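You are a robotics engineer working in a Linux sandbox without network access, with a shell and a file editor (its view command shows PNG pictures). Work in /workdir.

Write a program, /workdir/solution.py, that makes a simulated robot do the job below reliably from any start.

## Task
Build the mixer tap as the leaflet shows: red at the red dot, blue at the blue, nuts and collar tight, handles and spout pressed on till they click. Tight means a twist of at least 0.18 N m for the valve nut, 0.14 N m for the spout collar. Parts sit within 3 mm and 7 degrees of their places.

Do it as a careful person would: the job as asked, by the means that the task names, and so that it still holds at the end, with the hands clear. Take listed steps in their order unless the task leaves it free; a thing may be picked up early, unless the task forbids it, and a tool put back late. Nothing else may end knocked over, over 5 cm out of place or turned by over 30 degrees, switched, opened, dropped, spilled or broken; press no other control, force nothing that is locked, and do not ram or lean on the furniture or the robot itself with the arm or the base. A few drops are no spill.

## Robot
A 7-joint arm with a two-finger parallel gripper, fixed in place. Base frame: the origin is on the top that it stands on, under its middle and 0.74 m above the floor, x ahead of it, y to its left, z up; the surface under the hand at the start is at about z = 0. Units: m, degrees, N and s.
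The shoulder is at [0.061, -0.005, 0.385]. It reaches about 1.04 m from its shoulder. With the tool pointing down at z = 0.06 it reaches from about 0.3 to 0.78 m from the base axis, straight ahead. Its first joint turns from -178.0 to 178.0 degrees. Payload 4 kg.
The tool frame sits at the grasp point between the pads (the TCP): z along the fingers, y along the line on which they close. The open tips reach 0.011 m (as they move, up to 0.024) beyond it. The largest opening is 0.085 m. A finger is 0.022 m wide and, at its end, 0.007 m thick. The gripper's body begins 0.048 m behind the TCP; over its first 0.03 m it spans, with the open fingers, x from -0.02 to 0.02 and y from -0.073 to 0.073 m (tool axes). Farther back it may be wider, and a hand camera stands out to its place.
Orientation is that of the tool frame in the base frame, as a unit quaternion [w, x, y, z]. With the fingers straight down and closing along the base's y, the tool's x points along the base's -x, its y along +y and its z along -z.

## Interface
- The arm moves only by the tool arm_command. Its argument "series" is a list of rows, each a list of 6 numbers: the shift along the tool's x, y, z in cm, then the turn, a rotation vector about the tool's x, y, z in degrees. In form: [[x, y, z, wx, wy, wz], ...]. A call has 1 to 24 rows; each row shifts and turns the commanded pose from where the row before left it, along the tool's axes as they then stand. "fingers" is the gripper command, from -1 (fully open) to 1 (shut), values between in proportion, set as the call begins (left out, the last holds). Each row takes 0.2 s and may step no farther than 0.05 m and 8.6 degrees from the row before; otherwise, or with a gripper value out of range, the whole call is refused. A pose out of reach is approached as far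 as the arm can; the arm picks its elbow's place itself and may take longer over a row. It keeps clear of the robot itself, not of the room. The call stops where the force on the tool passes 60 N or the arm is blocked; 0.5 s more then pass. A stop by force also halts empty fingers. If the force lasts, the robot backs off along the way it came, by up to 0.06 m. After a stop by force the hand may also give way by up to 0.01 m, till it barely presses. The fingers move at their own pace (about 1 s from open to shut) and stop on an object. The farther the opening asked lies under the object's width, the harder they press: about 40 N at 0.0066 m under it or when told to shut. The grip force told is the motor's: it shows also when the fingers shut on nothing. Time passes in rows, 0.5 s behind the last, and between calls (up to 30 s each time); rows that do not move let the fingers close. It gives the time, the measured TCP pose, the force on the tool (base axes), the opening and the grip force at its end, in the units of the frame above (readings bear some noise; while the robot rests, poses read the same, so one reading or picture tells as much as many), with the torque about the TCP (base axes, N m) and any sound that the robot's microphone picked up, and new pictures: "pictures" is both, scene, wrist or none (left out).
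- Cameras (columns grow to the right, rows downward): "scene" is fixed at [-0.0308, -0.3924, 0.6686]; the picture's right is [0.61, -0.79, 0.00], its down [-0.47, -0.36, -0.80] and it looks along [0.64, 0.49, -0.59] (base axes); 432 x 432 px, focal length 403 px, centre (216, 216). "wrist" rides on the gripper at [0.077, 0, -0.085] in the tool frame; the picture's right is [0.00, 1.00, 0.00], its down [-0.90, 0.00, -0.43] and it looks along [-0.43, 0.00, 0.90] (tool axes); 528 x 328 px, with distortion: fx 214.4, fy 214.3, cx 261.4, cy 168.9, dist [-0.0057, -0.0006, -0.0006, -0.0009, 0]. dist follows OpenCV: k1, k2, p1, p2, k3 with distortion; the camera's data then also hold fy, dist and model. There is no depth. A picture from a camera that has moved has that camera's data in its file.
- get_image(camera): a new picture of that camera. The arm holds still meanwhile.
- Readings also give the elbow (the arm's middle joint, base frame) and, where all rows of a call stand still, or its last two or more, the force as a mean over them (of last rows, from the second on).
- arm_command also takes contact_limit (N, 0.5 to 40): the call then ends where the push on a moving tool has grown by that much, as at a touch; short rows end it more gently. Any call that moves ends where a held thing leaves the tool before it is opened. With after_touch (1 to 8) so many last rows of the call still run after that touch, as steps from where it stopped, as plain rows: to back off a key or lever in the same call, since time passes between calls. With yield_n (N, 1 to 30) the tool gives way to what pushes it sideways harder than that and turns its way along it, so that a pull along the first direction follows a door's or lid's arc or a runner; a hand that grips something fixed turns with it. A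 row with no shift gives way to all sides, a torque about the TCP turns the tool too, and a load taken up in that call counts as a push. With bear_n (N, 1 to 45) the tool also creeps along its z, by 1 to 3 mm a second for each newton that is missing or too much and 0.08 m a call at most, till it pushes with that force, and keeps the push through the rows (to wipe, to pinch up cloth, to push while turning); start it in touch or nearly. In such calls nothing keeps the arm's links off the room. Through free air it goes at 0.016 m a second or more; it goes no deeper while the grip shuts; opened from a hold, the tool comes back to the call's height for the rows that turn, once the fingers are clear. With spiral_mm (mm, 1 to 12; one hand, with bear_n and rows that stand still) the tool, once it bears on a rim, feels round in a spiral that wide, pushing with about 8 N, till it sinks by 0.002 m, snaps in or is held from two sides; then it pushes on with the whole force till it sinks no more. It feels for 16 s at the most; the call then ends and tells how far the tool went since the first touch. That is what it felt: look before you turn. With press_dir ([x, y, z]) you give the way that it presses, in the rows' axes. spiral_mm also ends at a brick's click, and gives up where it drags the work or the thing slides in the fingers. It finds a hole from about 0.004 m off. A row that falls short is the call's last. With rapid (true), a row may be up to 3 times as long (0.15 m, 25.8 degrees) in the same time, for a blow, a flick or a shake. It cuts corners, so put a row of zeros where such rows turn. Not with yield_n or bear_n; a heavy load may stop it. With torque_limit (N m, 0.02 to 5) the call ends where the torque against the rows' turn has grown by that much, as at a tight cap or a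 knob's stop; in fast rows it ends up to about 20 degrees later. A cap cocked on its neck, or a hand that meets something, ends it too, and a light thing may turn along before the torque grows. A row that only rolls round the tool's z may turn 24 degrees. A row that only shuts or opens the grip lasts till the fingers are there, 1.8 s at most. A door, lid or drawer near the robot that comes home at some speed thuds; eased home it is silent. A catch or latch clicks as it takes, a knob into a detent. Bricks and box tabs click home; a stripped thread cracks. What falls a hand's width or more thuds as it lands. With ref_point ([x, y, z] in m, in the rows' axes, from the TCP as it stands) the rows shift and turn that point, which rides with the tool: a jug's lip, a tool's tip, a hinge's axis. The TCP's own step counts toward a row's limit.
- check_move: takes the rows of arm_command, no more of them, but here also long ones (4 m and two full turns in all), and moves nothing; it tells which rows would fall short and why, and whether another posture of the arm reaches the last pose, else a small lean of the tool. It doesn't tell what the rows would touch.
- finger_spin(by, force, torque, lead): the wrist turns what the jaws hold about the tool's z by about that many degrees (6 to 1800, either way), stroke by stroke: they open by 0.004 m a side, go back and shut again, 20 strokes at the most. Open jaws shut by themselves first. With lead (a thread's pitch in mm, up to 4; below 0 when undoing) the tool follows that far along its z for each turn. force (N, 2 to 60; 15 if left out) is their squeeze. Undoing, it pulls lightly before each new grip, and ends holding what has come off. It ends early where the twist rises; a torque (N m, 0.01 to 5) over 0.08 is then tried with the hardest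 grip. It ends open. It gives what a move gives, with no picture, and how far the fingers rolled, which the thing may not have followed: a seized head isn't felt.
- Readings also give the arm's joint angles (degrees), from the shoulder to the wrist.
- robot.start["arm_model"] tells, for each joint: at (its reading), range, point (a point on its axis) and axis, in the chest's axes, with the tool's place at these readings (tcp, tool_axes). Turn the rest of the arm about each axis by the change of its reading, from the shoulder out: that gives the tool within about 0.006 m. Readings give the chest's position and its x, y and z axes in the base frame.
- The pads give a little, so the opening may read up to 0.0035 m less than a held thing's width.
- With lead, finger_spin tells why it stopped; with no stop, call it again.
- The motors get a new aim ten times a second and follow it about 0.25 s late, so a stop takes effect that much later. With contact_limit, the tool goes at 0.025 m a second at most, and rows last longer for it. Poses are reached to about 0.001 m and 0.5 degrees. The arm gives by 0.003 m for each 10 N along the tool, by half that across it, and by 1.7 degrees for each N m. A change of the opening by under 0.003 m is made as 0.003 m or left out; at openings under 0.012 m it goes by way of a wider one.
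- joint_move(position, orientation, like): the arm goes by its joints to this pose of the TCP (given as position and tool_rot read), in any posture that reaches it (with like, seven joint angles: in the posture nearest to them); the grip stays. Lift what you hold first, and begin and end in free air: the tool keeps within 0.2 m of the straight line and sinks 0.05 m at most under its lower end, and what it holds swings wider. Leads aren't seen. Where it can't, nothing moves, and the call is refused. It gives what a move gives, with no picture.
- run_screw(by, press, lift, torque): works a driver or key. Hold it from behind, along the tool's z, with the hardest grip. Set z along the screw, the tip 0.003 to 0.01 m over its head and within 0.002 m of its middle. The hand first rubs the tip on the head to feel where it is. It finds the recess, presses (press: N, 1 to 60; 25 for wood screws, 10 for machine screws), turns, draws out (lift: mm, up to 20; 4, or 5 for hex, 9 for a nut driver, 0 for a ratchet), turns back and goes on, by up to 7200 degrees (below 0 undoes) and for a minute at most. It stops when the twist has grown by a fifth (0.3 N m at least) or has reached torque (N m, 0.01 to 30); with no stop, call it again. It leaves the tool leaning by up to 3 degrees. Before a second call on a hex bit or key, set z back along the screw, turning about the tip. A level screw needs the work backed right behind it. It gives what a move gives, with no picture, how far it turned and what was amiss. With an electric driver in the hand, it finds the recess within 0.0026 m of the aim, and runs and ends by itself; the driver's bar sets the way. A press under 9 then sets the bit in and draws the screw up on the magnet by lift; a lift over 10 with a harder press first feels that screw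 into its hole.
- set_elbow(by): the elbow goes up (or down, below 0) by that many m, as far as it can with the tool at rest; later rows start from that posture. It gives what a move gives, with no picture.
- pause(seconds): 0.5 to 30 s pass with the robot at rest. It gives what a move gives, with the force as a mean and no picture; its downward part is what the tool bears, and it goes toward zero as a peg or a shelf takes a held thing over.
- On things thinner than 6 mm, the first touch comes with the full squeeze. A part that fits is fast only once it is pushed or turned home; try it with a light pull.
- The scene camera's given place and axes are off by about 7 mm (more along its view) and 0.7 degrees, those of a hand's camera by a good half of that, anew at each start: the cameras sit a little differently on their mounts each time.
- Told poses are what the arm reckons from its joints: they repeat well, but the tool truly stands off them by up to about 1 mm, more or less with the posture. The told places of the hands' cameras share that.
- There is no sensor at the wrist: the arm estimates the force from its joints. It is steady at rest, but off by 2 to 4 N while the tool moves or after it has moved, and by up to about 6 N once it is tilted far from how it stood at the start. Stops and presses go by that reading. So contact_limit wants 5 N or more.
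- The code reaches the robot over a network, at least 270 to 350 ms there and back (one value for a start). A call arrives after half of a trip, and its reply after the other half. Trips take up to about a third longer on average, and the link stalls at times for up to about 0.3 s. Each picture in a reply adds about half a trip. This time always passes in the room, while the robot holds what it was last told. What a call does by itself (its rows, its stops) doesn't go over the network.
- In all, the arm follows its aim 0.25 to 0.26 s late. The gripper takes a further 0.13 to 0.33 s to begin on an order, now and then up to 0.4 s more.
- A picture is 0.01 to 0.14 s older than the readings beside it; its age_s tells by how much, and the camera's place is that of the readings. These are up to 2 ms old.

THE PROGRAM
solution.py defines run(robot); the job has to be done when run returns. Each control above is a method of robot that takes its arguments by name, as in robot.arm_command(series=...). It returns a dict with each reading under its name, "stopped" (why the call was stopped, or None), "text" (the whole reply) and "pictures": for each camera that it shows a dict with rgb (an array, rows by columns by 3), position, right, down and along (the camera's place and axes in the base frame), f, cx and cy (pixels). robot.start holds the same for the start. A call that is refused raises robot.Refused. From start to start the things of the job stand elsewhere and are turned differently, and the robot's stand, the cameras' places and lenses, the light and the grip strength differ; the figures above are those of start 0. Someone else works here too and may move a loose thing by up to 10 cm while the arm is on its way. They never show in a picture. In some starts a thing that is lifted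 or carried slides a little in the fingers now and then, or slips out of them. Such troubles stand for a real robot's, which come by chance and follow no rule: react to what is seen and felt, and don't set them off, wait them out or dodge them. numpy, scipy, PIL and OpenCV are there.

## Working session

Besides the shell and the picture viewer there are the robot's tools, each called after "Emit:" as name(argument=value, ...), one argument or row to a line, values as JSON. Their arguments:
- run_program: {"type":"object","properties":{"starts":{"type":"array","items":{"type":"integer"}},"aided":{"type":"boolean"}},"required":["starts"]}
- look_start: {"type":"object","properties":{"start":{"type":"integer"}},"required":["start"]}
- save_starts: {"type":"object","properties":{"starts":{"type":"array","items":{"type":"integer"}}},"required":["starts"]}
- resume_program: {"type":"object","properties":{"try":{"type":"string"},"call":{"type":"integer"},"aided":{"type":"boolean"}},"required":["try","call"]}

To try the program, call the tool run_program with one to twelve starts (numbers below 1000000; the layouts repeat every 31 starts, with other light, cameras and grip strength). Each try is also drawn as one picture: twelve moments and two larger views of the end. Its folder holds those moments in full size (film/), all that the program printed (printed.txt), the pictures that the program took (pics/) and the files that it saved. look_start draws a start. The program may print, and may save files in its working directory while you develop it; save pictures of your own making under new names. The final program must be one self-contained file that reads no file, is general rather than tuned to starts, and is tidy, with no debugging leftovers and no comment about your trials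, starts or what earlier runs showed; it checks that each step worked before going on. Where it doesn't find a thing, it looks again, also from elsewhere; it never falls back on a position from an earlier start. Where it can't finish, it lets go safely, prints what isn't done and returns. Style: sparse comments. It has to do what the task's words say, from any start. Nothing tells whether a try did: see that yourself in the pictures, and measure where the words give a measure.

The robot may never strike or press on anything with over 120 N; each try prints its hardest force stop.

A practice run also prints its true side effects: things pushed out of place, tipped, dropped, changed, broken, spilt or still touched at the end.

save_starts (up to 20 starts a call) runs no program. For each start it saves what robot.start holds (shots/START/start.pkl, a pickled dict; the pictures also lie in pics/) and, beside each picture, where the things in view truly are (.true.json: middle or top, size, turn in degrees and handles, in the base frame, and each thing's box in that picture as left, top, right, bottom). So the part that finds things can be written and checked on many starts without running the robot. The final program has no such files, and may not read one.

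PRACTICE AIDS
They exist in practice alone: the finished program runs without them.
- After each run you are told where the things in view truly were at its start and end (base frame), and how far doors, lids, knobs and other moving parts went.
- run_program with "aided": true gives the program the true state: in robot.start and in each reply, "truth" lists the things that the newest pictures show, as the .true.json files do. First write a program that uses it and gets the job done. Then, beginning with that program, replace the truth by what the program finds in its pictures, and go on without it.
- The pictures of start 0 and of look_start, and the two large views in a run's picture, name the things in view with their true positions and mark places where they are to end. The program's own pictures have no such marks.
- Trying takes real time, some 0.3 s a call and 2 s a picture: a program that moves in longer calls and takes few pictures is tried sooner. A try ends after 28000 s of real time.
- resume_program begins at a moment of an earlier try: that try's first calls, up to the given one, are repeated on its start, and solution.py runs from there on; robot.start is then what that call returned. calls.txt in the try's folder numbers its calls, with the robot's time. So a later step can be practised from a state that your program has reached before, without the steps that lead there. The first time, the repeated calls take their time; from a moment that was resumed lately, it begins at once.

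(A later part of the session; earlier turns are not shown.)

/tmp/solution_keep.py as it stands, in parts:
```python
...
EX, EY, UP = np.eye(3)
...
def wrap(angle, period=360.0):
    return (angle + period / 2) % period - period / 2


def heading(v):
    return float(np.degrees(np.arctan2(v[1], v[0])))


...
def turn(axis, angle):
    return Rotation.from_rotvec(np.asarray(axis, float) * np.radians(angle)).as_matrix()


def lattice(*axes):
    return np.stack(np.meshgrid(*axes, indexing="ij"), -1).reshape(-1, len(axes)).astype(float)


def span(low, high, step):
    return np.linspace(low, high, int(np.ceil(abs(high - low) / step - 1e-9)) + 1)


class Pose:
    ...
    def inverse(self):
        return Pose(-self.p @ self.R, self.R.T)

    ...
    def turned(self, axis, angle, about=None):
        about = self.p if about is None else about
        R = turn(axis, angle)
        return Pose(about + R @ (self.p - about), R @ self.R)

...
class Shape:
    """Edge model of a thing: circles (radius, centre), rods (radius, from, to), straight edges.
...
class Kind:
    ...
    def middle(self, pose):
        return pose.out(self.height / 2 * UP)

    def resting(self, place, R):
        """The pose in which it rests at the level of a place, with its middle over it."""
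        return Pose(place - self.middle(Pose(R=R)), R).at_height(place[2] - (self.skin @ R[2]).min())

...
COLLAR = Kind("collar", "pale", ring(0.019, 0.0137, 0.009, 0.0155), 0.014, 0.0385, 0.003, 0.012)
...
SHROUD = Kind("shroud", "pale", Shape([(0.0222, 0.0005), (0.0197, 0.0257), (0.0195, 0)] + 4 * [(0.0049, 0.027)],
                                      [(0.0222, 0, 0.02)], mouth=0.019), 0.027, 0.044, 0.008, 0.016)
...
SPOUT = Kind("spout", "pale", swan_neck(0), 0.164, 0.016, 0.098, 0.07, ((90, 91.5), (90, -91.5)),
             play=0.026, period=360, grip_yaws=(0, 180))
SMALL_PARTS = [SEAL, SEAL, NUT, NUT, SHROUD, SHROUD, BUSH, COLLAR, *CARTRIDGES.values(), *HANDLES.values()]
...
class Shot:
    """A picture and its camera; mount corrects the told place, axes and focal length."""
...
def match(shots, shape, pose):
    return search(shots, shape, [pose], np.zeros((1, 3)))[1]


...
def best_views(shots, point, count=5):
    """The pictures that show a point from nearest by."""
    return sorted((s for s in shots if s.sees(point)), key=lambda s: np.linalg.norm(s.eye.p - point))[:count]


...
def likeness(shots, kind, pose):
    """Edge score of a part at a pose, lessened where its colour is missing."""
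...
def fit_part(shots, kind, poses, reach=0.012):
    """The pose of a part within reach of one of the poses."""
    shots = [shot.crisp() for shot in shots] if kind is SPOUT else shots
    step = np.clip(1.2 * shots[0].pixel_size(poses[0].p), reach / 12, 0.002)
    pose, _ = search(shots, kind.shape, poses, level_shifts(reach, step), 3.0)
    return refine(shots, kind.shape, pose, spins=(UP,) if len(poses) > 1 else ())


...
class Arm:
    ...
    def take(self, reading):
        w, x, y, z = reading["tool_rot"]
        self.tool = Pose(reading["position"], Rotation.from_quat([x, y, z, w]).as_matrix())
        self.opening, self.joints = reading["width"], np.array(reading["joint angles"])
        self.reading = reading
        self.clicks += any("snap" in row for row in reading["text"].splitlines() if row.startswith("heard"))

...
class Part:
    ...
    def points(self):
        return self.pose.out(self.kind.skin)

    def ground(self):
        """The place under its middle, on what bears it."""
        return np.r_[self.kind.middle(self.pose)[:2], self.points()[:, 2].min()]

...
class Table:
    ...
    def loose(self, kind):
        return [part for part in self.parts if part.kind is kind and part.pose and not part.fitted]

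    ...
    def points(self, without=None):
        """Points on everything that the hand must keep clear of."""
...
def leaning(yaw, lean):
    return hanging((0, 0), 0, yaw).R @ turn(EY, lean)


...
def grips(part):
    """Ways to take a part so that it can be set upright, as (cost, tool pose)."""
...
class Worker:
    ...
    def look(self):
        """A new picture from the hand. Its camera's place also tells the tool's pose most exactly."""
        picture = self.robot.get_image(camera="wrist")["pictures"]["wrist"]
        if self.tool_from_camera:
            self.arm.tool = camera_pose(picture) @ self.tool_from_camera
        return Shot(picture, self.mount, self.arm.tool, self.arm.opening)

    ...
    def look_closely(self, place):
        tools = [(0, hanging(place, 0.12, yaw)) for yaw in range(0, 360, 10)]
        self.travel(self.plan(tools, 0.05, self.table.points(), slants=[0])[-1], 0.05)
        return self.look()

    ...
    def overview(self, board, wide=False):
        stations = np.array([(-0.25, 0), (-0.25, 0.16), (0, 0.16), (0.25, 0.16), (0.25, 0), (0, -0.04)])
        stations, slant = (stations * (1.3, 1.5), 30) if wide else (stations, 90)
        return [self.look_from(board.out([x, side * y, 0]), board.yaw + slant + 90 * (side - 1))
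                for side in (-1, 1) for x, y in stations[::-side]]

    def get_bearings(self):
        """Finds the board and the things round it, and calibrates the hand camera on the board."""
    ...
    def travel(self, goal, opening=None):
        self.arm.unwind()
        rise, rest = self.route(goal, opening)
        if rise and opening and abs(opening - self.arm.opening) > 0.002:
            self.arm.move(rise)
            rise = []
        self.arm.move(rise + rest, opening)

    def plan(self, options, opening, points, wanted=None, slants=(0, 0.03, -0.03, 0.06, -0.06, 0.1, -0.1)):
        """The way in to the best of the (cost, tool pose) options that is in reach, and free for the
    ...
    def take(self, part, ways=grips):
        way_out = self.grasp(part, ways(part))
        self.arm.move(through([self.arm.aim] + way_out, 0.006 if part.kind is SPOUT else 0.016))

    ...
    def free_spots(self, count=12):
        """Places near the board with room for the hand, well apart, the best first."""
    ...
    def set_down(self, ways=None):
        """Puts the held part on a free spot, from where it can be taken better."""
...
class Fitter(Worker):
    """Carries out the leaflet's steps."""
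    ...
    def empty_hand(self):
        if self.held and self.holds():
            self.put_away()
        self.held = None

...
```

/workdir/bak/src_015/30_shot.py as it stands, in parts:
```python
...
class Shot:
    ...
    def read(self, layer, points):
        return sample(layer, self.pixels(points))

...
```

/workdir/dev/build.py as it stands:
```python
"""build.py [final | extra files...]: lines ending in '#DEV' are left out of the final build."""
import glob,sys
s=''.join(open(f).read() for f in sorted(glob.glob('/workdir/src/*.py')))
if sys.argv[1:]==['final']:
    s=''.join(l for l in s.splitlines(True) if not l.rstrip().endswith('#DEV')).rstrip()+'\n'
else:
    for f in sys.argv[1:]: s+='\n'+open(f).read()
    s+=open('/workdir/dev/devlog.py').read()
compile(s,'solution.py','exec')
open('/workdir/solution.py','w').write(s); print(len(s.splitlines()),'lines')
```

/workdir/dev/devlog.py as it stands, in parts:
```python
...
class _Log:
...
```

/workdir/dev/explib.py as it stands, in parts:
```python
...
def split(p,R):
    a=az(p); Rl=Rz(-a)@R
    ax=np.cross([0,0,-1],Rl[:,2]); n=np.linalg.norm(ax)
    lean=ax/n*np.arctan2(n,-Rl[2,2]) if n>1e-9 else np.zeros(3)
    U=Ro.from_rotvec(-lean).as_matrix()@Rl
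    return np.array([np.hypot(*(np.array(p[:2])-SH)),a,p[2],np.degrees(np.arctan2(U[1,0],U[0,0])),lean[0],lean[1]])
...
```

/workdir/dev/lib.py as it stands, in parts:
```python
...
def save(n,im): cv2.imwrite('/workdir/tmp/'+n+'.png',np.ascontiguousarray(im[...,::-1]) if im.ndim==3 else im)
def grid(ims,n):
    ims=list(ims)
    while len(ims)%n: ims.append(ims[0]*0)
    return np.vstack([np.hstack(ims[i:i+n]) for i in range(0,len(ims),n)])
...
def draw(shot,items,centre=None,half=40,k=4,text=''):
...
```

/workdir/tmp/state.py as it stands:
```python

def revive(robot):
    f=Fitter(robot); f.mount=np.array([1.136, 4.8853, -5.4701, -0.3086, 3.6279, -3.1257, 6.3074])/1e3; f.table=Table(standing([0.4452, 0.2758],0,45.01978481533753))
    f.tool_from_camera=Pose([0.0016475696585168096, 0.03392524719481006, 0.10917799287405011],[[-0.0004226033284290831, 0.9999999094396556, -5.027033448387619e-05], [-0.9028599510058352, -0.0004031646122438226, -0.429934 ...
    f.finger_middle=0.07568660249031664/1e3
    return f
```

```bash
cd /workdir && sed -n 95,183p src/10_base.py; cat dev/devlog.py; ls dev
```

```text
def standing(xy, z=0.0, yaw=0.0):
    return Pose([xy[0], xy[1], z], turn(UP, yaw))


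def mean_pose(poses):
    R = Rotation.from_matrix([pose.R for pose in poses]).mean().as_matrix()
    return Pose(np.mean([pose.p for pose in poses], axis=0), R)


def hanging(xy, z, yaw):
    """A tool pose with the fingers straight down and the camera towards yaw."""
    return Pose([xy[0], xy[1], z], turn(UP, yaw) @ np.diag([1.0, -1.0, -1.0]))


class Shape:
    """Edge model of a thing: circles (radius, centre), rods (radius, from, to), straight edges.
    The rods of a bare shape only hide what is behind them. A cup shows its hole through its mouth."""

    def __init__(self, circles=(), rods=(), lines=(), bare=False, mouth=0.0):
        def point(v):
            return UP * v if np.isscalar(v) else np.array(v, float)
        self.circles = [(r, point(c)) for r, c in circles]
        self.rods = [(r, point(a), point(b)) for r, a, b in rods]
        self.lines = [(point(a), point(b)) for a, b in lines]
        self.bare, self.mouth = bare, mouth

    def outline(self, eye, step):
        """Points and tangents of the edges that are seen from eye, in the thing's own frame."""
        points, tangents, lines = [], [], list(self.lines)
        for r, centre in self.circles:
            length = 2 * r if abs(unit(eye - centre)[2]) < 0.2 else 2 * np.pi * r
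            a = np.linspace(0, 2 * np.pi, max(8, int(length / step)), endpoint=False)
            points.append(centre + r * np.c_[np.cos(a), np.sin(a), 0 * a])
            tangents.append(np.c_[-np.sin(a), np.cos(a), 0 * a])
        for r, a, b in [] if self.bare else self.rods:
            side = r * unit(np.cross(b - a, eye - a))
            lines += [(a + side, b + side), (a - side, b - side)]
        for a, b in lines:
            n = max(1, round(np.linalg.norm(b - a) / step))
            points.append(a + np.outer((np.arange(n) + 0.5) / n, b - a))
            tangents.append(np.tile(unit(b - a), (n, 1)))
        points, tangents = np.vstack(points), np.vstack(tangents)
        seen = ~self.hides(points, eye)
        if self.mouth and eye[2] < 0:
            at_foot = points + (eye - points) * points[:, 2:] / (points[:, 2:] - eye[2])
            seen |= np.linalg.norm([points[:, :2], at_foot[:, :2]], axis=2).max(0) < self.mouth
        return points[seen], tangents[seen]

    def hides(self, points, eye, grow=-0.0003):
        """Which points have one of the rods between them and eye."""
        ray = unit(eye - points)
        hidden = np.zeros(len(points), bool)
        for r, a, b in self.rods:
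            axis = unit(b - a)
            height, climb = (points - a) @ axis, ray @ axis + 1e-9
            offset, drift = points - a - np.outer(height, axis), ray - np.outer(climb, axis)
            speed = (drift ** 2).sum(1) + 1e-12
            nearest = -(offset * drift).sum(1) / speed
            chord = nearest ** 2 - ((offset ** 2).sum(1) - (r + grow) ** 2) / speed
            half = np.sqrt(np.maximum(chord, 0))
            ends = np.sort([(-grow - height) / climb,
                            (np.linalg.norm(b - a) + grow - height) / climb], axis=0)
            enter = np.maximum(np.maximum(nearest - half, ends[0]), 0)
            hidden |= enter < np.minimum(nearest + half, ends[1])
        return hidden

    def skin(self, step=0.006):
        """Points on the rods' surfaces."""
        points = []
        for r, a, b in self.rods:
            u = unit(np.cross(b - a, [0.3, 0.5, 0.8]))
            v = unit(np.cross(b - a, u))
            angles = np.linspace(0, 2 * np.pi, max(8, int(2 * np.pi * r / step)), endpoint=False)
            ring = r * (np.outer(np.cos(angles), u) + np.outer(np.sin(angles), v))
            points += [a + t * unit(b - a) + ring for t in span(0, np.linalg.norm(b - a), step)]
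            points += [a + ring[::2] / 2, b + ring[::2] / 2]
        return np.vstack(points)


def loop(corners):
    return list(zip(corners, corners[1:] + corners[:1]))


def rectangle(half_x, half_y, z):
    return loop([(-half_x, -half_y, z), (half_x, -half_y, z), (half_x, half_y, z), (-half_x, half_y, z)])



# ---- development logging
import sys, pickle as _pickle, time as _time, traceback as _tb
np.set_printoptions(precision=4, suppress=True, linewidth=200)
def note(*a):
    with open('notes.txt', 'a') as f: print(*a, file=f)
class _Log:
    def __init__(s, robot):
        s._r = robot; s.start = robot.start; s.Refused = robot.Refused; s.n = 0
        s._dump('start', {}, robot.start)
    def _dump(s, name, kw, d):
        rec = {k: v for k, v in d.items() if k != 'pictures'}
        rec['pictures'] = {c: dict(p, rgb=cv2.imencode('.png', np.asarray(p['rgb']))[1]) for c, p in (d.get('pictures') or {}).items()}
        with open('log.pkl', 'ab') as f: _pickle.dump((s.n, name, kw, rec), f)
        if d.get('pictures') and d.get('truth') is not None: _Log.truth = d['truth']
    def __getattr__(s, name):
        def call(**kw):
            s.n += 1
            try: d = getattr(s._r, name)(**kw)
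            except s.Refused as e:
                note('#%d' % s.n, name, 'REFUSED', e); raise
            s._dump(name, kw, d)
            skip = ('t:', 'position', 'tool_rot', 'force:', 'ft_torque', 'width', 'grasp_force', 'joint angles', 'elbow', 'chest', 'truth', 'joints allow', 'mean force')
            k2 = {k: (len(v) if k == 'series' else round(v, 3) if isinstance(v, float) else v) for k, v in kw.items()}
            extra = ' | '.join(l for l in d['text'].split('\n') if not l.startswith(skip))[:330] if name != 'get_image' else ''
            vals = ' '.join(str(d[k]) for k in ('t', 'position', 'force', 'width', 'grasp_force') if k in d)
            if 'joint angles' in d: vals += ' tz %s j%s' % (d['ft_torque'][2], [round(j) for j in d['joint angles']])
            note('  #%d' % s.n, name[:5], ' '.join('%s=%s' % (k[:7], v) for k, v in k2.items()), vals.replace(', ', ','), extra)
            return d
        return call
_Log.truth = None
def true(kind, p):
    c = [t for t in _Log.truth or [] if all(w in t['name'] for w in kind.name.split()) and (kind is not SPOUT or 'swan' in t['name'])]
    if not c: return ''
    t = min(c, key=lambda t: np.hypot(*(t['centre'][:2] - p[:2])))
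    return 'TRUE %s yaw %s tilt %s z %s' % (t['centre'][:2], t['yaw'], t['tilt'], t['foot_top_z'])
_run = run
def run(robot):
    t = _time.process_time()
    try: _run(_Log(robot))
    except BaseException:
        note(_tb.format_exc()); raise
    finally: note('cpu', round(_time.process_time() - t))
build.py
c.sh
devlog.py
ed.py
events.py
explib.py
fallen.py
hidden.py
lib.py
margins.py
mock.py
n.sh
odd.sh
s.py
show.py
sp.sh
spouts.py
ss.sh
state.py
vis0.py
```

```bash
cd /workdir && cat dev/state.py; echo ----; cat dev/explib.py | head -40; ls -t tmp/*.py | head -30; ls dev/../exp* 2>/dev/null; nproc
```

```text
"""state.py RUN: writes tmp/state.py with revive(robot) -> Fitter that knows the mount and board of that run."""
exec(open('/workdir/dev/lib.py').read())
import re
run='/workdir/runs/'+sys.argv[1]
l=[l for l in open(run+'/notes.txt') if l.startswith('mount')][-1]
v=[float(x) for x in re.findall(r'-?\d+\.\d*(?:e-?\d+)?',l)]
P=pictures(run)[1:13]
t=mean_pose([camera_pose(p).inverse()@tool for n,p,tool,w,tr in P])
open('/workdir/tmp/state.py','w').write(f'''
def revive(robot):
    f=Fitter(robot); f.mount=np.array({v[:7]})/1e3; f.table=Table(standing({v[7:9]},0,{v[10]}))
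    f.tool_from_camera=Pose({t.p.tolist()},{t.R.tolist()})
    f.finger_middle={v[11]}/1e3
    return f
''')
print(v,t.p)
----
import numpy as np, cv2, pickle, json
from scipy.spatial.transform import Rotation as Ro
np.set_printoptions(precision=4,suppress=True,linewidth=200)
def q2R(q): return Ro.from_quat([q[1],q[2],q[3],q[0]]).as_matrix()
def R2q(R):
    q=Ro.from_matrix(R).as_quat(); return [float(q[3]),float(q[0]),float(q[1]),float(q[2])]
def Rz(a): return Ro.from_euler('z',a,degrees=True).as_matrix()
DOWN=np.diag([-1.,1.,-1.])
def down(a): return Rz(a)@DOWN
CAMP=np.array([0.0777,-0.0018,-0.084])
CAMR=np.array([[0,1,0],[-0.9026,0,-0.4305],[-0.4305,0,0.9026]]).T
class Arm:
    def __init__(s,robot):
        s.r=robot; s.take(robot.start)
    def take(s,d):
        s.d=d; s.p=np.array(d['position']); s.R=q2R(d['tool_rot']); return d
    def rows(s,p,R,step=0.045,ang=8):
        p=np.array(p,float)
        rv=Ro.from_matrix(s.R.T@R).as_rotvec()
        n=int(max(1,np.ceil(np.linalg.norm(p-s.p)/step),np.ceil(np.degrees(np.linalg.norm(rv))/ang)))
        out=[];Rc=s.R.copy();dR=Ro.from_rotvec(rv/n).as_matrix()
        for i in range(n):
            out.append([float(x) for x in np.r_[Rc.T@(p-s.p)/n*100,np.degrees(rv)/n]]);Rc=Rc@dR
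        return out
    def go(s,p,R=None,step=0.045,**kw):
        if R is None:R=s.R
        rows=s.rows(p,R,step)
        while rows:
            d=s.take(s.r.arm_command(series=rows[:24],**kw));rows=rows[24:]
            if d['stopped']: print('stopped',d['stopped']);break
        return d
    def grip(s,w):
        return s.take(s.r.arm_command(series=[[0]*6],fingers=float(np.clip(1-2*w/0.085,-1,1))))
    def look(s,c,along,right):
        along=np.array(along,float);along/=np.linalg.norm(along)
        right=np.array(right,float);right-=along*(right@along);right/=np.linalg.norm(right)
        R=np.c_[right,np.cross(along,right),along]@CAMR.T
        U,_,V=np.linalg.svd(R);R=U@V
        return np.array(c)-R@CAMP,R
SH=np.array([0.06,0.])
tmp/crops.py
tmp/cup3.py
tmp/e.py
tmp/cup2.py
tmp/cup.py
tmp/n.py
tmp/g3.py
tmp/g2.py
tmp/g.py
tmp/lf2.py
tmp/lf.py
tmp/yaw4.py
tmp/off.py
tmp/sheet.py
tmp/t2.py
tmp/t.py
tmp/exp.py
tmp/state.py
tmp/yaw2.py
tmp/yaw.py
tmp/mkclose.py
tmp/yaw3.py
tmp/exp0.py
tmp/j2.py
tmp/j.py
tmp/exp2.py
tmp/c.py
tmp/se3.py
tmp/se2.py
tmp/se.py
2
```

```bash
cd /workdir && cat > tmp/exp.py <<'EOF'
def run(robot):
    import pickle
    f=Fitter(robot); first=f.get_bearings()
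    rng=np.random.default_rng(int(abs(robot.start['joint angles'][0]*100)))
    laid=[]
    for part in f.table.loose(SHROUD)+f.table.loose(COLLAR):
        kind=part.kind
        try:
            ways=lambda part:[(c,t) for c,t in grips(part) if abs(180-t.tilt-45)<1]
            try: f.take(part,ways)
            except Blocked:
                f.take(part); f.set_down(); f.take(part,ways)
            axis=f.in_hand.R[:,2]; askew=heading((-axis[2],-axis[0])); options=[]; spots=f.free_spots()
            for side,yaw in lattice([-1,1],span(0,345,15)):
                lean=wrap(side*90-askew)
                if abs(lean)<60:
                    for spot in spots:
                        pose=kind.resting(spot+0.003*UP,leaning(yaw,lean)@f.in_hand.R)
                        options.append((2*rng.random(),pose@f.in_hand.inverse()))
            f.set_down(options); laid.append(part)
        except Trouble as t:
            print(kind.name,str(t)[:50])
            with suppress(Trouble): f.empty_hand()
    def pack(s): return (dict(s.picture,rgb=cv2.imencode('.png',np.asarray(s.picture['rgb']))[1]),(s.tool.p,s.tool.R),s.opening)
    over=[pack(s) for s in f.overview(f.table.board)]; items=[]
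    for part in laid:
        views=[]; T=None
        with suppress(Trouble):
            views.append(pack(f.look_closely(part.ground())))
            c=[t for t in _Log.truth if part.kind.name in t['name'] and np.hypot(*(t['centre']-part.ground())[:2])<0.05]; T=c[0] if c else None
            for way in (list(grips(part)),[(3*rng.random(),t) for c,t in grips(part)]):
                f.travel(f.plan(way,part.kind.opening,f.table.points(part),part)[0],part.kind.opening); views.append(pack(f.look()))
                c=[t for t in _Log.truth if part.kind.name in t['name'] and np.hypot(*(t['centre']-part.ground())[:2])<0.05]; T=c[0] if c else T
        items.append((part.kind.name,(part.pose.p,part.pose.R),T,views)); print(part.kind.name,T and T['tilt'],len(views),end='; ')
    others=[(p.kind.name,p.pose and (p.pose.p,p.pose.R)) for p in f.table.parts]
    pickle.dump((f.mount,(f.table.board.p,f.table.board.R),[pack(s) for s in first[:12]],over,items,others),open('lying.pkl','wb'))
EOF
python dev/build.py tmp/exp.py
```

```text
1912 lines
```

Emit:
run_program(
  starts=[50038,50022,91,50034,50030,50027,50014,50019],
  aided=true,
)

```text
start 50038: the program ran to its end; ended at 256 s after 135 calls; force stops 0; side effects: none; picture: runs/062_start50038/film.png
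truly, at the start (base frame, m): seat seal middle [0.14, 0.235, 0.007], turned -34.0 degrees; red cartridge middle [0.624, 0.02, 0.027], turned -159.0 degrees; valve shroud middle [0.415, -0.037, 0.014], turned -100.0 degrees; seat seal middle [0.566, 0.09, 0.007], turned -154.0 degrees; blue cartridge middle [0.42, 0.101, 0.027], turned -175.0 degrees; valve shroud middle [0.746, 0.245, 0.014], turned 61.0 degrees; spout bush middle [0.289, 0.238, 0.014], turned 176.0 degrees; valve nut middle [0.214, 0.211, 0.007], turned 154.0 degrees; red tap handle middle [0.288, 0.344, 0.014], turned -14.0 degrees; valve nut middle [0.865, 0.259, 0.007], turned -19.0 degrees; blue tap handle middle [0.62, 0.28, 0.014], turned -92.0 degrees; spout collar middle [0.364, 0.281, 0.007], turned 28.0 degrees; swan spout middle [0.415, 0.308, 0.089], turned -62.0 degrees
truly, at the end (base frame, m): seat seal middle [0.14, 0.235, 0.007], turned -34.0 degrees; red cartridge middle [0.624, 0.02, 0.027], turned -159.0 degrees; valve shroud middle [0.683, 0.18, 0.022], turned 0.0 degrees; seat seal middle [0.566, 0.09, 0.007], turned -154.0 degrees; blue cartridge middle [0.42, 0.101, 0.027], turned -175.0 degrees; valve shroud middle [0.442, 0.041, 0.022], turned 60.0 degrees; spout bush middle [0.289, 0.238, 0.014], turned 176.0 degrees; valve nut middle [0.214, 0.211, 0.007], turned 154.0 degrees; red tap handle middle [0.288, 0.344, 0.014], turned -14.0 degrees; valve nut middle [0.865, 0.259, 0.007], turned -19.0 degrees; blue tap handle middle [0.62, 0.28, 0.014], turned -92.0 degrees; spout collar middle [0.697, 0.001, 0.02], turned -15.0 degrees; swan spout middle [0.415, 0.308, 0.089], turned -62.0 degrees; spout block middle [0.457, 0.33, 0.024], turned 28.0 degrees
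shroud 90 3; shroud 90 3; collar 90 3;

start 50022: the program ran to its end; ended at 228 s after 123 calls; force stops 0; side effects: none; picture: runs/062_start50022/film.png
truly, at the start (base frame, m): seat seal middle [0.359, 0.391, 0.007], turned 6.0 degrees; red cartridge middle [0.527, 0.171, 0.027], turned -34.0 degrees; valve shroud middle [0.354, 0.036, 0.014], turned -171.0 degrees; seat seal middle [0.653, 0.224, 0.007], turned 73.0 degrees; blue cartridge middle [0.289, 0.133, 0.027], turned -2.0 degrees; valve shroud middle [0.867, 0.369, 0.014], turned 179.0 degrees; spout bush middle [0.52, 0.111, 0.014], turned -117.0 degrees; valve nut middle [0.279, 0.332, 0.007], turned 131.0 degrees; red tap handle middle [0.285, 0.424, 0.014], turned -93.0 degrees; valve nut middle [0.823, 0.197, 0.007], turned 136.0 degrees; blue tap handle middle [0.758, 0.325, 0.014], turned 101.0 degrees; spout collar middle [0.443, 0.371, 0.007], turned 98.0 degrees; swan spout middle [0.57, 0.399, 0.089], turned -64.0 degrees
truly, at the end (base frame, m): 
shroud stopped in row 15: the held thing left the tool; t
shroud None 3; collar None 3;

start 91: the program ran to its end; ended at 246 s after 137 calls; force stops 0; side effects: none; picture: runs/062_start91/film.png
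truly, at the start (base frame, m): seat seal middle [0.533, 0.015, 0.007], turned 147.0 degrees; red cartridge middle [0.564, 0.137, 0.027], turned 40.0 degrees; valve shroud middle [0.191, 0.173, 0.014], turned -135.0 degrees; seat seal middle [0.532, 0.231, 0.007], turned -134.0 degrees; blue cartridge middle [0.299, 0.055, 0.027], turned -106.0 degrees; valve shroud middle [0.66, 0.527, 0.014], turned 132.0 degrees; spout bush middle [0.626, 0.32, 0.014], turned -92.0 degrees; valve nut middle [0.396, -0.046, 0.007], turned -90.0 degrees; red tap handle middle [0.255, 0.23, 0.014], turned 144.0 degrees; valve nut middle [0.58, 0.498, 0.007], turned -142.0 degrees; blue tap handle middle [0.555, 0.569, 0.014], turned -44.0 degrees; spout collar middle [0.327, 0.294, 0.007], turned 49.0 degrees; swan spout middle [0.381, 0.391, 0.089], turned -66.0 degrees
truly, at the end (base frame, m): seat seal middle [0.533, 0.015, 0.007], turned 147.0 degrees; red cartridge middle [0.564, 0.137, 0.027], turned 40.0 degrees; valve shroud middle [0.7, 0.279, 0.022], turned -179.0 degrees; seat seal middle [0.532, 0.231, 0.007], turned -134.0 degrees; blue cartridge middle [0.299, 0.055, 0.027], turned -106.0 degrees; valve shroud middle [0.372, 0.042, 0.022], turned 105.0 degrees; spout bush middle [0.626, 0.32, 0.014], turned -92.0 degrees; valve nut middle [0.396, -0.046, 0.007], turned -90.0 degrees; red tap handle middle [0.255, 0.23, 0.014], turned 144.0 degrees; valve nut middle [0.58, 0.498, 0.007], turned -142.0 degrees; blue tap handle middle [0.555, 0.569, 0.014], turned -44.0 degrees; spout collar middle [0.458, 0.032, 0.02], turned 60.0 degrees; swan spout middle [0.381, 0.391, 0.089], turned -66.0 degrees; spout block middle [0.424, 0.41, 0.024], turned 24.0 degrees
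shroud 90 3; shroud 90 3; collar 90 3;

start 50034: the program ran to its end; ended at 232 s after 134 calls; force stops 0; side effects: none; picture: runs/062_start50034/film.png
truly, at the start (base frame, m): seat seal middle [0.286, 0.283, 0.007], turned -114.0 degrees; red cartridge middle [0.498, 0.12, 0.027], turned 86.0 degrees; valve shroud middle [0.284, 0.17, 0.014], turned -7.0 degrees; seat seal middle [0.462, 0.111, 0.007], turned -2.0 degrees; blue cartridge middle [0.221, 0.275, 0.027], turned 82.0 degrees; valve shroud middle [0.688, 0.078, 0.014], turned 121.0 degrees; spout bush middle [0.622, 0.091, 0.014], turned -73.0 degrees; valve nut middle [0.268, 0.057, 0.007], turned 13.0 degrees; red tap handle middle [0.285, 0.363, 0.014], turned -55.0 degrees; valve nut middle [0.804, 0.037, 0.007], turned 50.0 degrees; blue tap handle middle [0.713, 0.285, 0.014], turned -134.0 degrees; spout collar middle [0.467, 0.41, 0.007], turned 173.0 degrees; swan spout middle [0.572, 0.34, 0.089], turned -98.0 degrees; leaflet middle [0.523, 0.559, 0.133], turned 1.0 degrees
truly, at the end (base frame, m): seat seal middle [0.286, 0.283, 0.007], turned -114.0 degrees; red cartridge middle [0.498, 0.12, 0.027], turned 86.0 degrees; valve shroud middle [0.393, 0.051, 0.022], turned -179.0 degrees; seat seal middle [0.462, 0.111, 0.007], turned -2.0 degrees; blue cartridge middle [0.221, 0.275, 0.027], turned 82.0 degrees; valve shroud middle [0.489, 0.019, 0.022], turned 90.0 degrees; spout bush middle [0.622, 0.091, 0.014], turned -73.0 degrees; valve nut middle [0.268, 0.057, 0.007], turned 13.0 degrees; red tap handle middle [0.285, 0.363, 0.014], turned -55.0 degrees; valve nut middle [0.804, 0.037, 0.007], turned 50.0 degrees; blue tap handle middle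 [0.713, 0.285, 0.014], turned -134.0 degrees; spout collar middle [0.292, 0.189, 0.02], turned 150.0 degrees; swan spout middle [0.572, 0.34, 0.089], turned -98.0 degrees; spout block middle [0.618, 0.334, 0.024], turned -8.0 degrees; leaflet middle [0.523, 0.559, 0.133], turned 1.0 degrees
shroud 90 3; shroud 90 3; collar 90 3;

start 50030: the program ran to its end; ended at 249 s after 137 calls; force stops 0; side effects: none; picture: runs/062_start50030/film.png
truly, at the start (base frame, m): seat seal middle [0.227, 0.314, 0.007], turned -174.0 degrees; red cartridge middle [0.701, 0.336, 0.027], turned 159.0 degrees; valve shroud middle [0.317, 0.388, 0.014], turned -81.0 degrees; seat seal middle [0.793, 0.231, 0.007], turned 117.0 degrees; blue cartridge middle [0.335, 0.097, 0.027], turned -39.0 degrees; valve shroud middle [0.602, 0.059, 0.014], turned 19.0 degrees; spout bush middle [0.332, 0.159, 0.014], turned 63.0 degrees; valve nut middle [0.164, 0.074, 0.007], turned -149.0 degrees; red tap handle middle [0.19, 0.231, 0.014], turned -126.0 degrees; valve nut middle [0.676, 0.263, 0.007], turned -166.0 degrees; blue tap handle middle [0.696, 0.396, 0.014], turned 96.0 degrees; spout collar middle [0.32, 0.317, 0.007], turned -75.0 degrees; swan spout middle [0.522, 0.323, 0.089], turned -71.0 degrees
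truly, at the end (base frame, m): seat seal middle [0.227, 0.314, 0.007], turned -174.0 degrees; red cartridge middle [0.701, 0.336, 0.027], turned 159.0 degrees; valve shroud middle [0.676, 0.107, 0.022], turned 30.0 degrees; seat seal middle [0.793, 0.231, 0.007], turned 117.0 degrees; blue cartridge middle [0.335, 0.097, 0.027], turned -39.0 degrees; valve shroud middle [0.541, 0.049, 0.022], turned 0.0 degrees; spout bush middle [0.332, 0.159, 0.014], turned 63.0 degrees; valve nut middle [0.164, 0.074, 0.007], turned -149.0 degrees; red tap handle middle [0.19, 0.231, 0.014], turned -126.0 degrees; valve nut middle [0.676, 0.263, 0.007], turned -166.0 degrees; blue tap handle middle [0.696, 0.396, 0.014], turned 96.0 degrees; spout collar middle [0.303, 0.331, 0.02], turned -135.0 degrees; swan spout middle [0.522, 0.323, 0.089], turned -71.0 degrees; spout block middle [0.567, 0.338, 0.024], turned 19.0 degrees; leaflet middle [0.576, 0.544, 0.133], turned 1.0 degrees
shroud 90 3; shroud 90 3; collar 90 3;

start 50027: the program ran to its end; ended at 248 s after 135 calls; force stops 0; side effects: none; picture: runs/062_start50027/film.png
truly, at the start (base frame, m): seat seal middle [0.46, 0.069, 0.007], turned -16.0 degrees; red cartridge middle [0.713, 0.259, 0.027], turned -67.0 degrees; valve shroud middle [0.233, 0.106, 0.014], turned -65.0 degrees; seat seal middle [0.726, 0.324, 0.007], turned 2.0 degrees; blue cartridge middle [0.502, 0.125, 0.027], turned -157.0 degrees; valve shroud middle [0.658, 0.152, 0.014], turned -114.0 degrees; spout bush middle [0.172, 0.232, 0.014], turned 160.0 degrees; valve nut middle [0.136, 0.29, 0.007], turned 80.0 degrees; red tap handle middle [0.3, 0.337, 0.014], turned 26.0 degrees; valve nut middle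 [0.757, 0.155, 0.007], turned -6.0 degrees; blue tap handle middle [0.661, 0.36, 0.014], turned -106.0 degrees; spout collar middle [0.387, 0.33, 0.007], turned 135.0 degrees; swan spout middle [0.502, 0.347, 0.089], turned -100.0 degrees; spout block middle [0.549, 0.338, 0.024], turned -10.0 degrees; leaflet middle [0.55, 0.518, 0.133], turned 3.0 degrees
truly, at the end (base frame, m): seat seal middle [0.46, 0.069, 0.007], turned -16.0 degrees; red cartridge middle [0.713, 0.259, 0.027], turned -67.0 degrees; valve shroud middle [0.601, 0.029, 0.022], turned -165.0 degrees; seat seal middle [0.726, 0.324, 0.007], turned 2.0 degrees; blue cartridge middle [0.502, 0.125, 0.027], turned -157.0 degrees; valve shroud middle [0.658, 0.19, 0.022], turned 0.0 degrees; spout bush middle [0.172, 0.232, 0.014], turned 160.0 degrees; valve nut middle [0.136, 0.29, 0.007], turned 80.0 degrees; red tap handle middle [0.3, 0.337, 0.014], turned 26.0 degrees; valve nut middle [0.757, 0.155, 0.007], turned -6.0 degrees; blue tap handle middle [0.661, 0.36, 0.014], turned -106.0 degrees; spout collar middle [0.32, 0.051, 0.019], turned 60.0 degrees; swan spout middle [0.502, 0.347, 0.089], turned -100.0 degrees; spout block middle [0.549, 0.338, 0.024], turned -10.0 degrees
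shroud 90 3; shroud 90 3; collar 90 3;

start 50014: the program ran to its end; ended at 253 s after 137 calls; force stops 0; side effects: none; picture: runs/062_start50014/film.png
truly, at the start (base frame, m): seat seal middle [0.507, 0.084, 0.007], turned 99.0 degrees; red cartridge middle [0.571, 0.097, 0.027], turned -32.0 degrees; valve shroud middle [0.422, 0.098, 0.014], turned 65.0 degrees; seat seal middle [0.737, 0.193, 0.007], turned 173.0 degrees; blue cartridge middle [0.662, 0.056, 0.027], turned -118.0 degrees; valve shroud middle [0.833, 0.223, 0.014], turned -77.0 degrees; spout bush middle [0.554, 0.142, 0.014], turned 86.0 degrees; valve nut middle [0.267, 0.201, 0.007], turned 45.0 degrees; red tap handle middle [0.299, 0.301, 0.014], turned -63.0 degrees; valve nut middle [0.815, 0.111, 0.007], turned -148.0 degrees; blue tap handle middle [0.723, 0.314, 0.014], turned 120.0 degrees; spout collar middle [0.5, 0.333, 0.007], turned 4.0 degrees; swan spout middle [0.557, 0.337, 0.089], turned -86.0 degrees; leaflet middle [0.634, 0.524, 0.133], turned 3.0 degrees; spout block middle [0.604, 0.34, 0.024], turned 4.0 degrees
truly, at the end (base frame, m): seat seal middle [0.507, 0.084, 0.007], turned 99.0 degrees; red cartridge middle [0.571, 0.097, 0.027], turned -32.0 degrees; valve shroud middle [0.402, 0.333, 0.022], turned 45.0 degrees; seat seal middle [0.737, 0.193, 0.007], turned 173.0 degrees; blue cartridge middle [0.662, 0.056, 0.027], turned -118.0 degrees; valve shroud middle [0.338, 0.113, 0.022], turned -75.0 degrees; spout bush middle [0.554, 0.142, 0.014], turned 86.0 degrees; valve nut middle [0.267, 0.201, 0.007], turned 45.0 degrees; red tap handle middle [0.299, 0.301, 0.014], turned -63.0 degrees; valve nut middle [0.815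, 0.111, 0.007], turned -148.0 degrees; blue tap handle middle [0.723, 0.314, 0.014], turned 120.0 degrees; spout collar middle [0.438, 0.03, 0.02], turned 15.0 degrees; swan spout middle [0.557, 0.337, 0.089], turned -86.0 degrees; spout block middle [0.604, 0.34, 0.024], turned 4.0 degrees
shroud 90 3; shroud 90 3; collar 90 3;

start 50019: the program ran to its end; ended at 257 s after 139 calls; force stops 0; side effects: none; picture: runs/062_start50019/film.png
truly, at the start (base frame, m): seat seal middle [0.417, 0.48, 0.007], turned 1.0 degrees; red cartridge middle [0.483, 0.198, 0.027], turned 168.0 degrees; valve shroud middle [0.309, 0.046, 0.014], turned -128.0 degrees; seat seal middle [0.784, 0.091, 0.007], turned -119.0 degrees; blue cartridge middle [0.352, 0.107, 0.027], turned -105.0 degrees; valve shroud middle [0.588, 0.048, 0.014], turned -51.0 degrees; spout bush middle [0.168, 0.284, 0.014], turned 10.0 degrees; valve nut middle [0.262, 0.145, 0.007], turned 69.0 degrees; red tap handle middle [0.351, 0.387, 0.014], turned 74.0 degrees; valve nut middle [0.577, 0.128, 0.007], turned 22.0 degrees; blue tap handle middle [0.699, 0.295, 0.014], turned -2.0 degrees; spout collar middle [0.438, 0.352, 0.007], turned 126.0 degrees; swan spout middle [0.526, 0.42, 0.089], turned -95.0 degrees
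truly, at the end (base frame, m): seat seal middle [0.417, 0.48, 0.007], turned 1.0 degrees; red cartridge middle [0.483, 0.198, 0.027], turned 168.0 degrees; valve shroud middle [0.674, 0.157, 0.022], turned -165.0 degrees; seat seal middle [0.784, 0.091, 0.007], turned -119.0 degrees; blue cartridge middle [0.352, 0.107, 0.027], turned -105.0 degrees; valve shroud middle [0.241, 0.301, 0.022], turned 60.0 degrees; spout bush middle [0.168, 0.284, 0.014], turned 10.0 degrees; valve nut middle [0.262, 0.145, 0.007], turned 69.0 degrees; red tap handle middle [0.351, 0.387, 0.014], turned 74.0 degrees; valve nut middle [0.577, 0.128, 0.007], turned 22.0 degrees; blue tap handle middle [0.699, 0.295, 0.014], turned -2.0 degrees; spout collar middle [0.444, 0.081, 0.02], turned 30.0 degrees; swan spout middle [0.526, 0.42, 0.089], turned -95.0 degrees; spout block middle [0.573, 0.415, 0.024], turned -5.0 degrees
shroud 90 3; shroud 90 3; collar 90 3;
```

```bash
cd /workdir && cp bak/final_058.py solution.py && ls runs/062*/lying.pkl
```

```text
runs/062_start50014/lying.pkl
runs/062_start50019/lying.pkl
runs/062_start50022/lying.pkl
runs/062_start50027/lying.pkl
runs/062_start50030/lying.pkl
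runs/062_start50034/lying.pkl
runs/062_start50038/lying.pkl
runs/062_start91/lying.pkl
```

```bash
cd /workdir && cat > tmp/ly.py <<'EOF'
exec(open('/workdir/dev/lib.py').read())
def load():
    K={k.name:k for k in SMALL_PARTS+[SPOUT]}; out=[]
    for f in sorted(glob.glob('/workdir/runs/06*/lying.pkl')):
        mount,board,first,over,items,others=pickle.load(open(f,'rb'))
        S=lambda V:[Shot(dict(p,rgb=cv2.imdecode(p['rgb'],1)),mount,Pose(*t),w) for p,t,w in V]
        its=[]
        for name,pose,T,views in items:
            kind=K[name]; pose=Pose(*pose); h=heading(pose.R[:,2])
            spot=np.r_[T['centre'][:2] if T else kind.middle(pose)[:2],0]
            its.append((kind,kind.resting(spot,turn(UP,h)@turn(EY,90)),S(views)))
        yield f.split('/')[-2][9:],Pose(*board),(lambda:S(first)),S(over),its,[(K[n],p and Pose(*p)) for n,p in others]
EOF
cat > tmp/ly1.py <<'EOF'
exec(open('/workdir/tmp/ly.py').read())
ims=[]; maps={}
rs=span(0.012,0.025,0.0005); zs=span(-0.002,0.029,0.001)
for run,board,first,over,its,others in load():
    for kind,pose,views in its:
        far=best_views(over,pose.p,4)
        mouth=Shape([(kind.shape.circles[0][0],0.0003),(kind.shape.mouth+(0.0005 if kind is SHROUD else 0),0)],kind.shape.rods,bare=True)
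        fit=fit_part(views+far,kind,[pose.turned(UP,a,kind.middle(pose)) for a in (-2,0,2)],0.002)
        print(run,kind.name,np.round((kind.middle(fit)-kind.middle(pose))[:2]*1e3,1),'close',np.round([likeness([v],kind,fit) for v in views],2),'far %.2f'%likeness(far,kind,fit),'edges only %.2f'%match(far,kind.shape,fit))
        if kind is SHROUD and len(ims)<32:
            ims+= [draw(v,[],kind.middle(fit),38,2.4,run) for v in views[1:]]+[draw(far[0],[],kind.middle(fit),19,4.8),draw(views[1],[(kind.shape,fit)],kind.middle(fit),38,2.4)] if its.index((kind,pose,views))==0 else []
save('a',grid(ims,8))
EOF
python tmp/ly1.py
```

```text
50014 shroud [ 0.6 -0.3] close [0.45 0.39 0.21] far 0.38 edges only 0.38
50014 shroud [0.5 0.6] close [0.46 0.41 0.47] far 0.33 edges only 0.33
50014 collar [1.7 0.9] close [0.25 0.27 0.2 ] far 0.37 edges only 0.37
50019 shroud [-0.7 -0.1] close [0.41 0.35 0.36] far 0.27 edges only 0.27
50019 shroud [-0.2 -0.4] close [0.51 0.61 0.11] far 0.29 edges only 0.29
50019 collar [-0.8  0.2] close [0.31 0.31 0.29] far 0.30 edges only 0.30
50022 shroud [-0.1  0.3] close [0.26 0.3  0.54] far 0.38 edges only 0.38
50022 collar [-0.6  0.1] close [0.26 0.21 0.38] far 0.31 edges only 0.31
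50027 shroud [0.3 0.1] close [0.29 0.35 0.26] far 0.31 edges only 0.31
50027 shroud [0.9 0.6] close [0.27 0.48 0.28] far 0.32 edges only 0.32
50027 collar [-0.6  0.4] close [0.4  0.31 0.39] far 0.39 edges only 0.39
50030 shroud [0.  1.5] close [0.42 0.24 0.45] far 0.27 edges only 0.27
50030 shroud [-0.4  0.6] close [0.41 0.43 0.48] far 0.38 edges only 0.38
50030 collar [-0.1  0.3] close [0.44 0.24 0.27] far 0.34 edges only 0.34
50034 shroud [-1.2  0.4] close [0.26 0.35 0.39] far 0.22 edges only 0.22
50034 shroud [ 0.6 -0. ] close [0.44 0.28 0.25] far 0.16 edges only 0.16
50034 collar [-1.2 -1.9] close [0.22 0.31 0.29] far 0.20 edges only 0.20
50038 shroud [0.1 0.3] close [0.39 0.4  0.32] far 0.24 edges only 0.24
50038 shroud [ 0.8 -0.1] close [0.33 0.28 0.45] far 0.29 edges only 0.29
50038 collar [ 0.7 -0.1] close [0.36 0.22 0.37] far 0.30 edges only 0.30
91 shroud [-0.4  0.1] close [0.4  0.32 0.55] far 0.35 edges only 0.35
91 shroud [-1.1 -0.3] close [0.62 0.48 0.5 ] far 0.36 edges only 0.36
91 collar [-2.2  1.3] close [0.44 0.34 0.42] far 0.36 edges only 0.36
```

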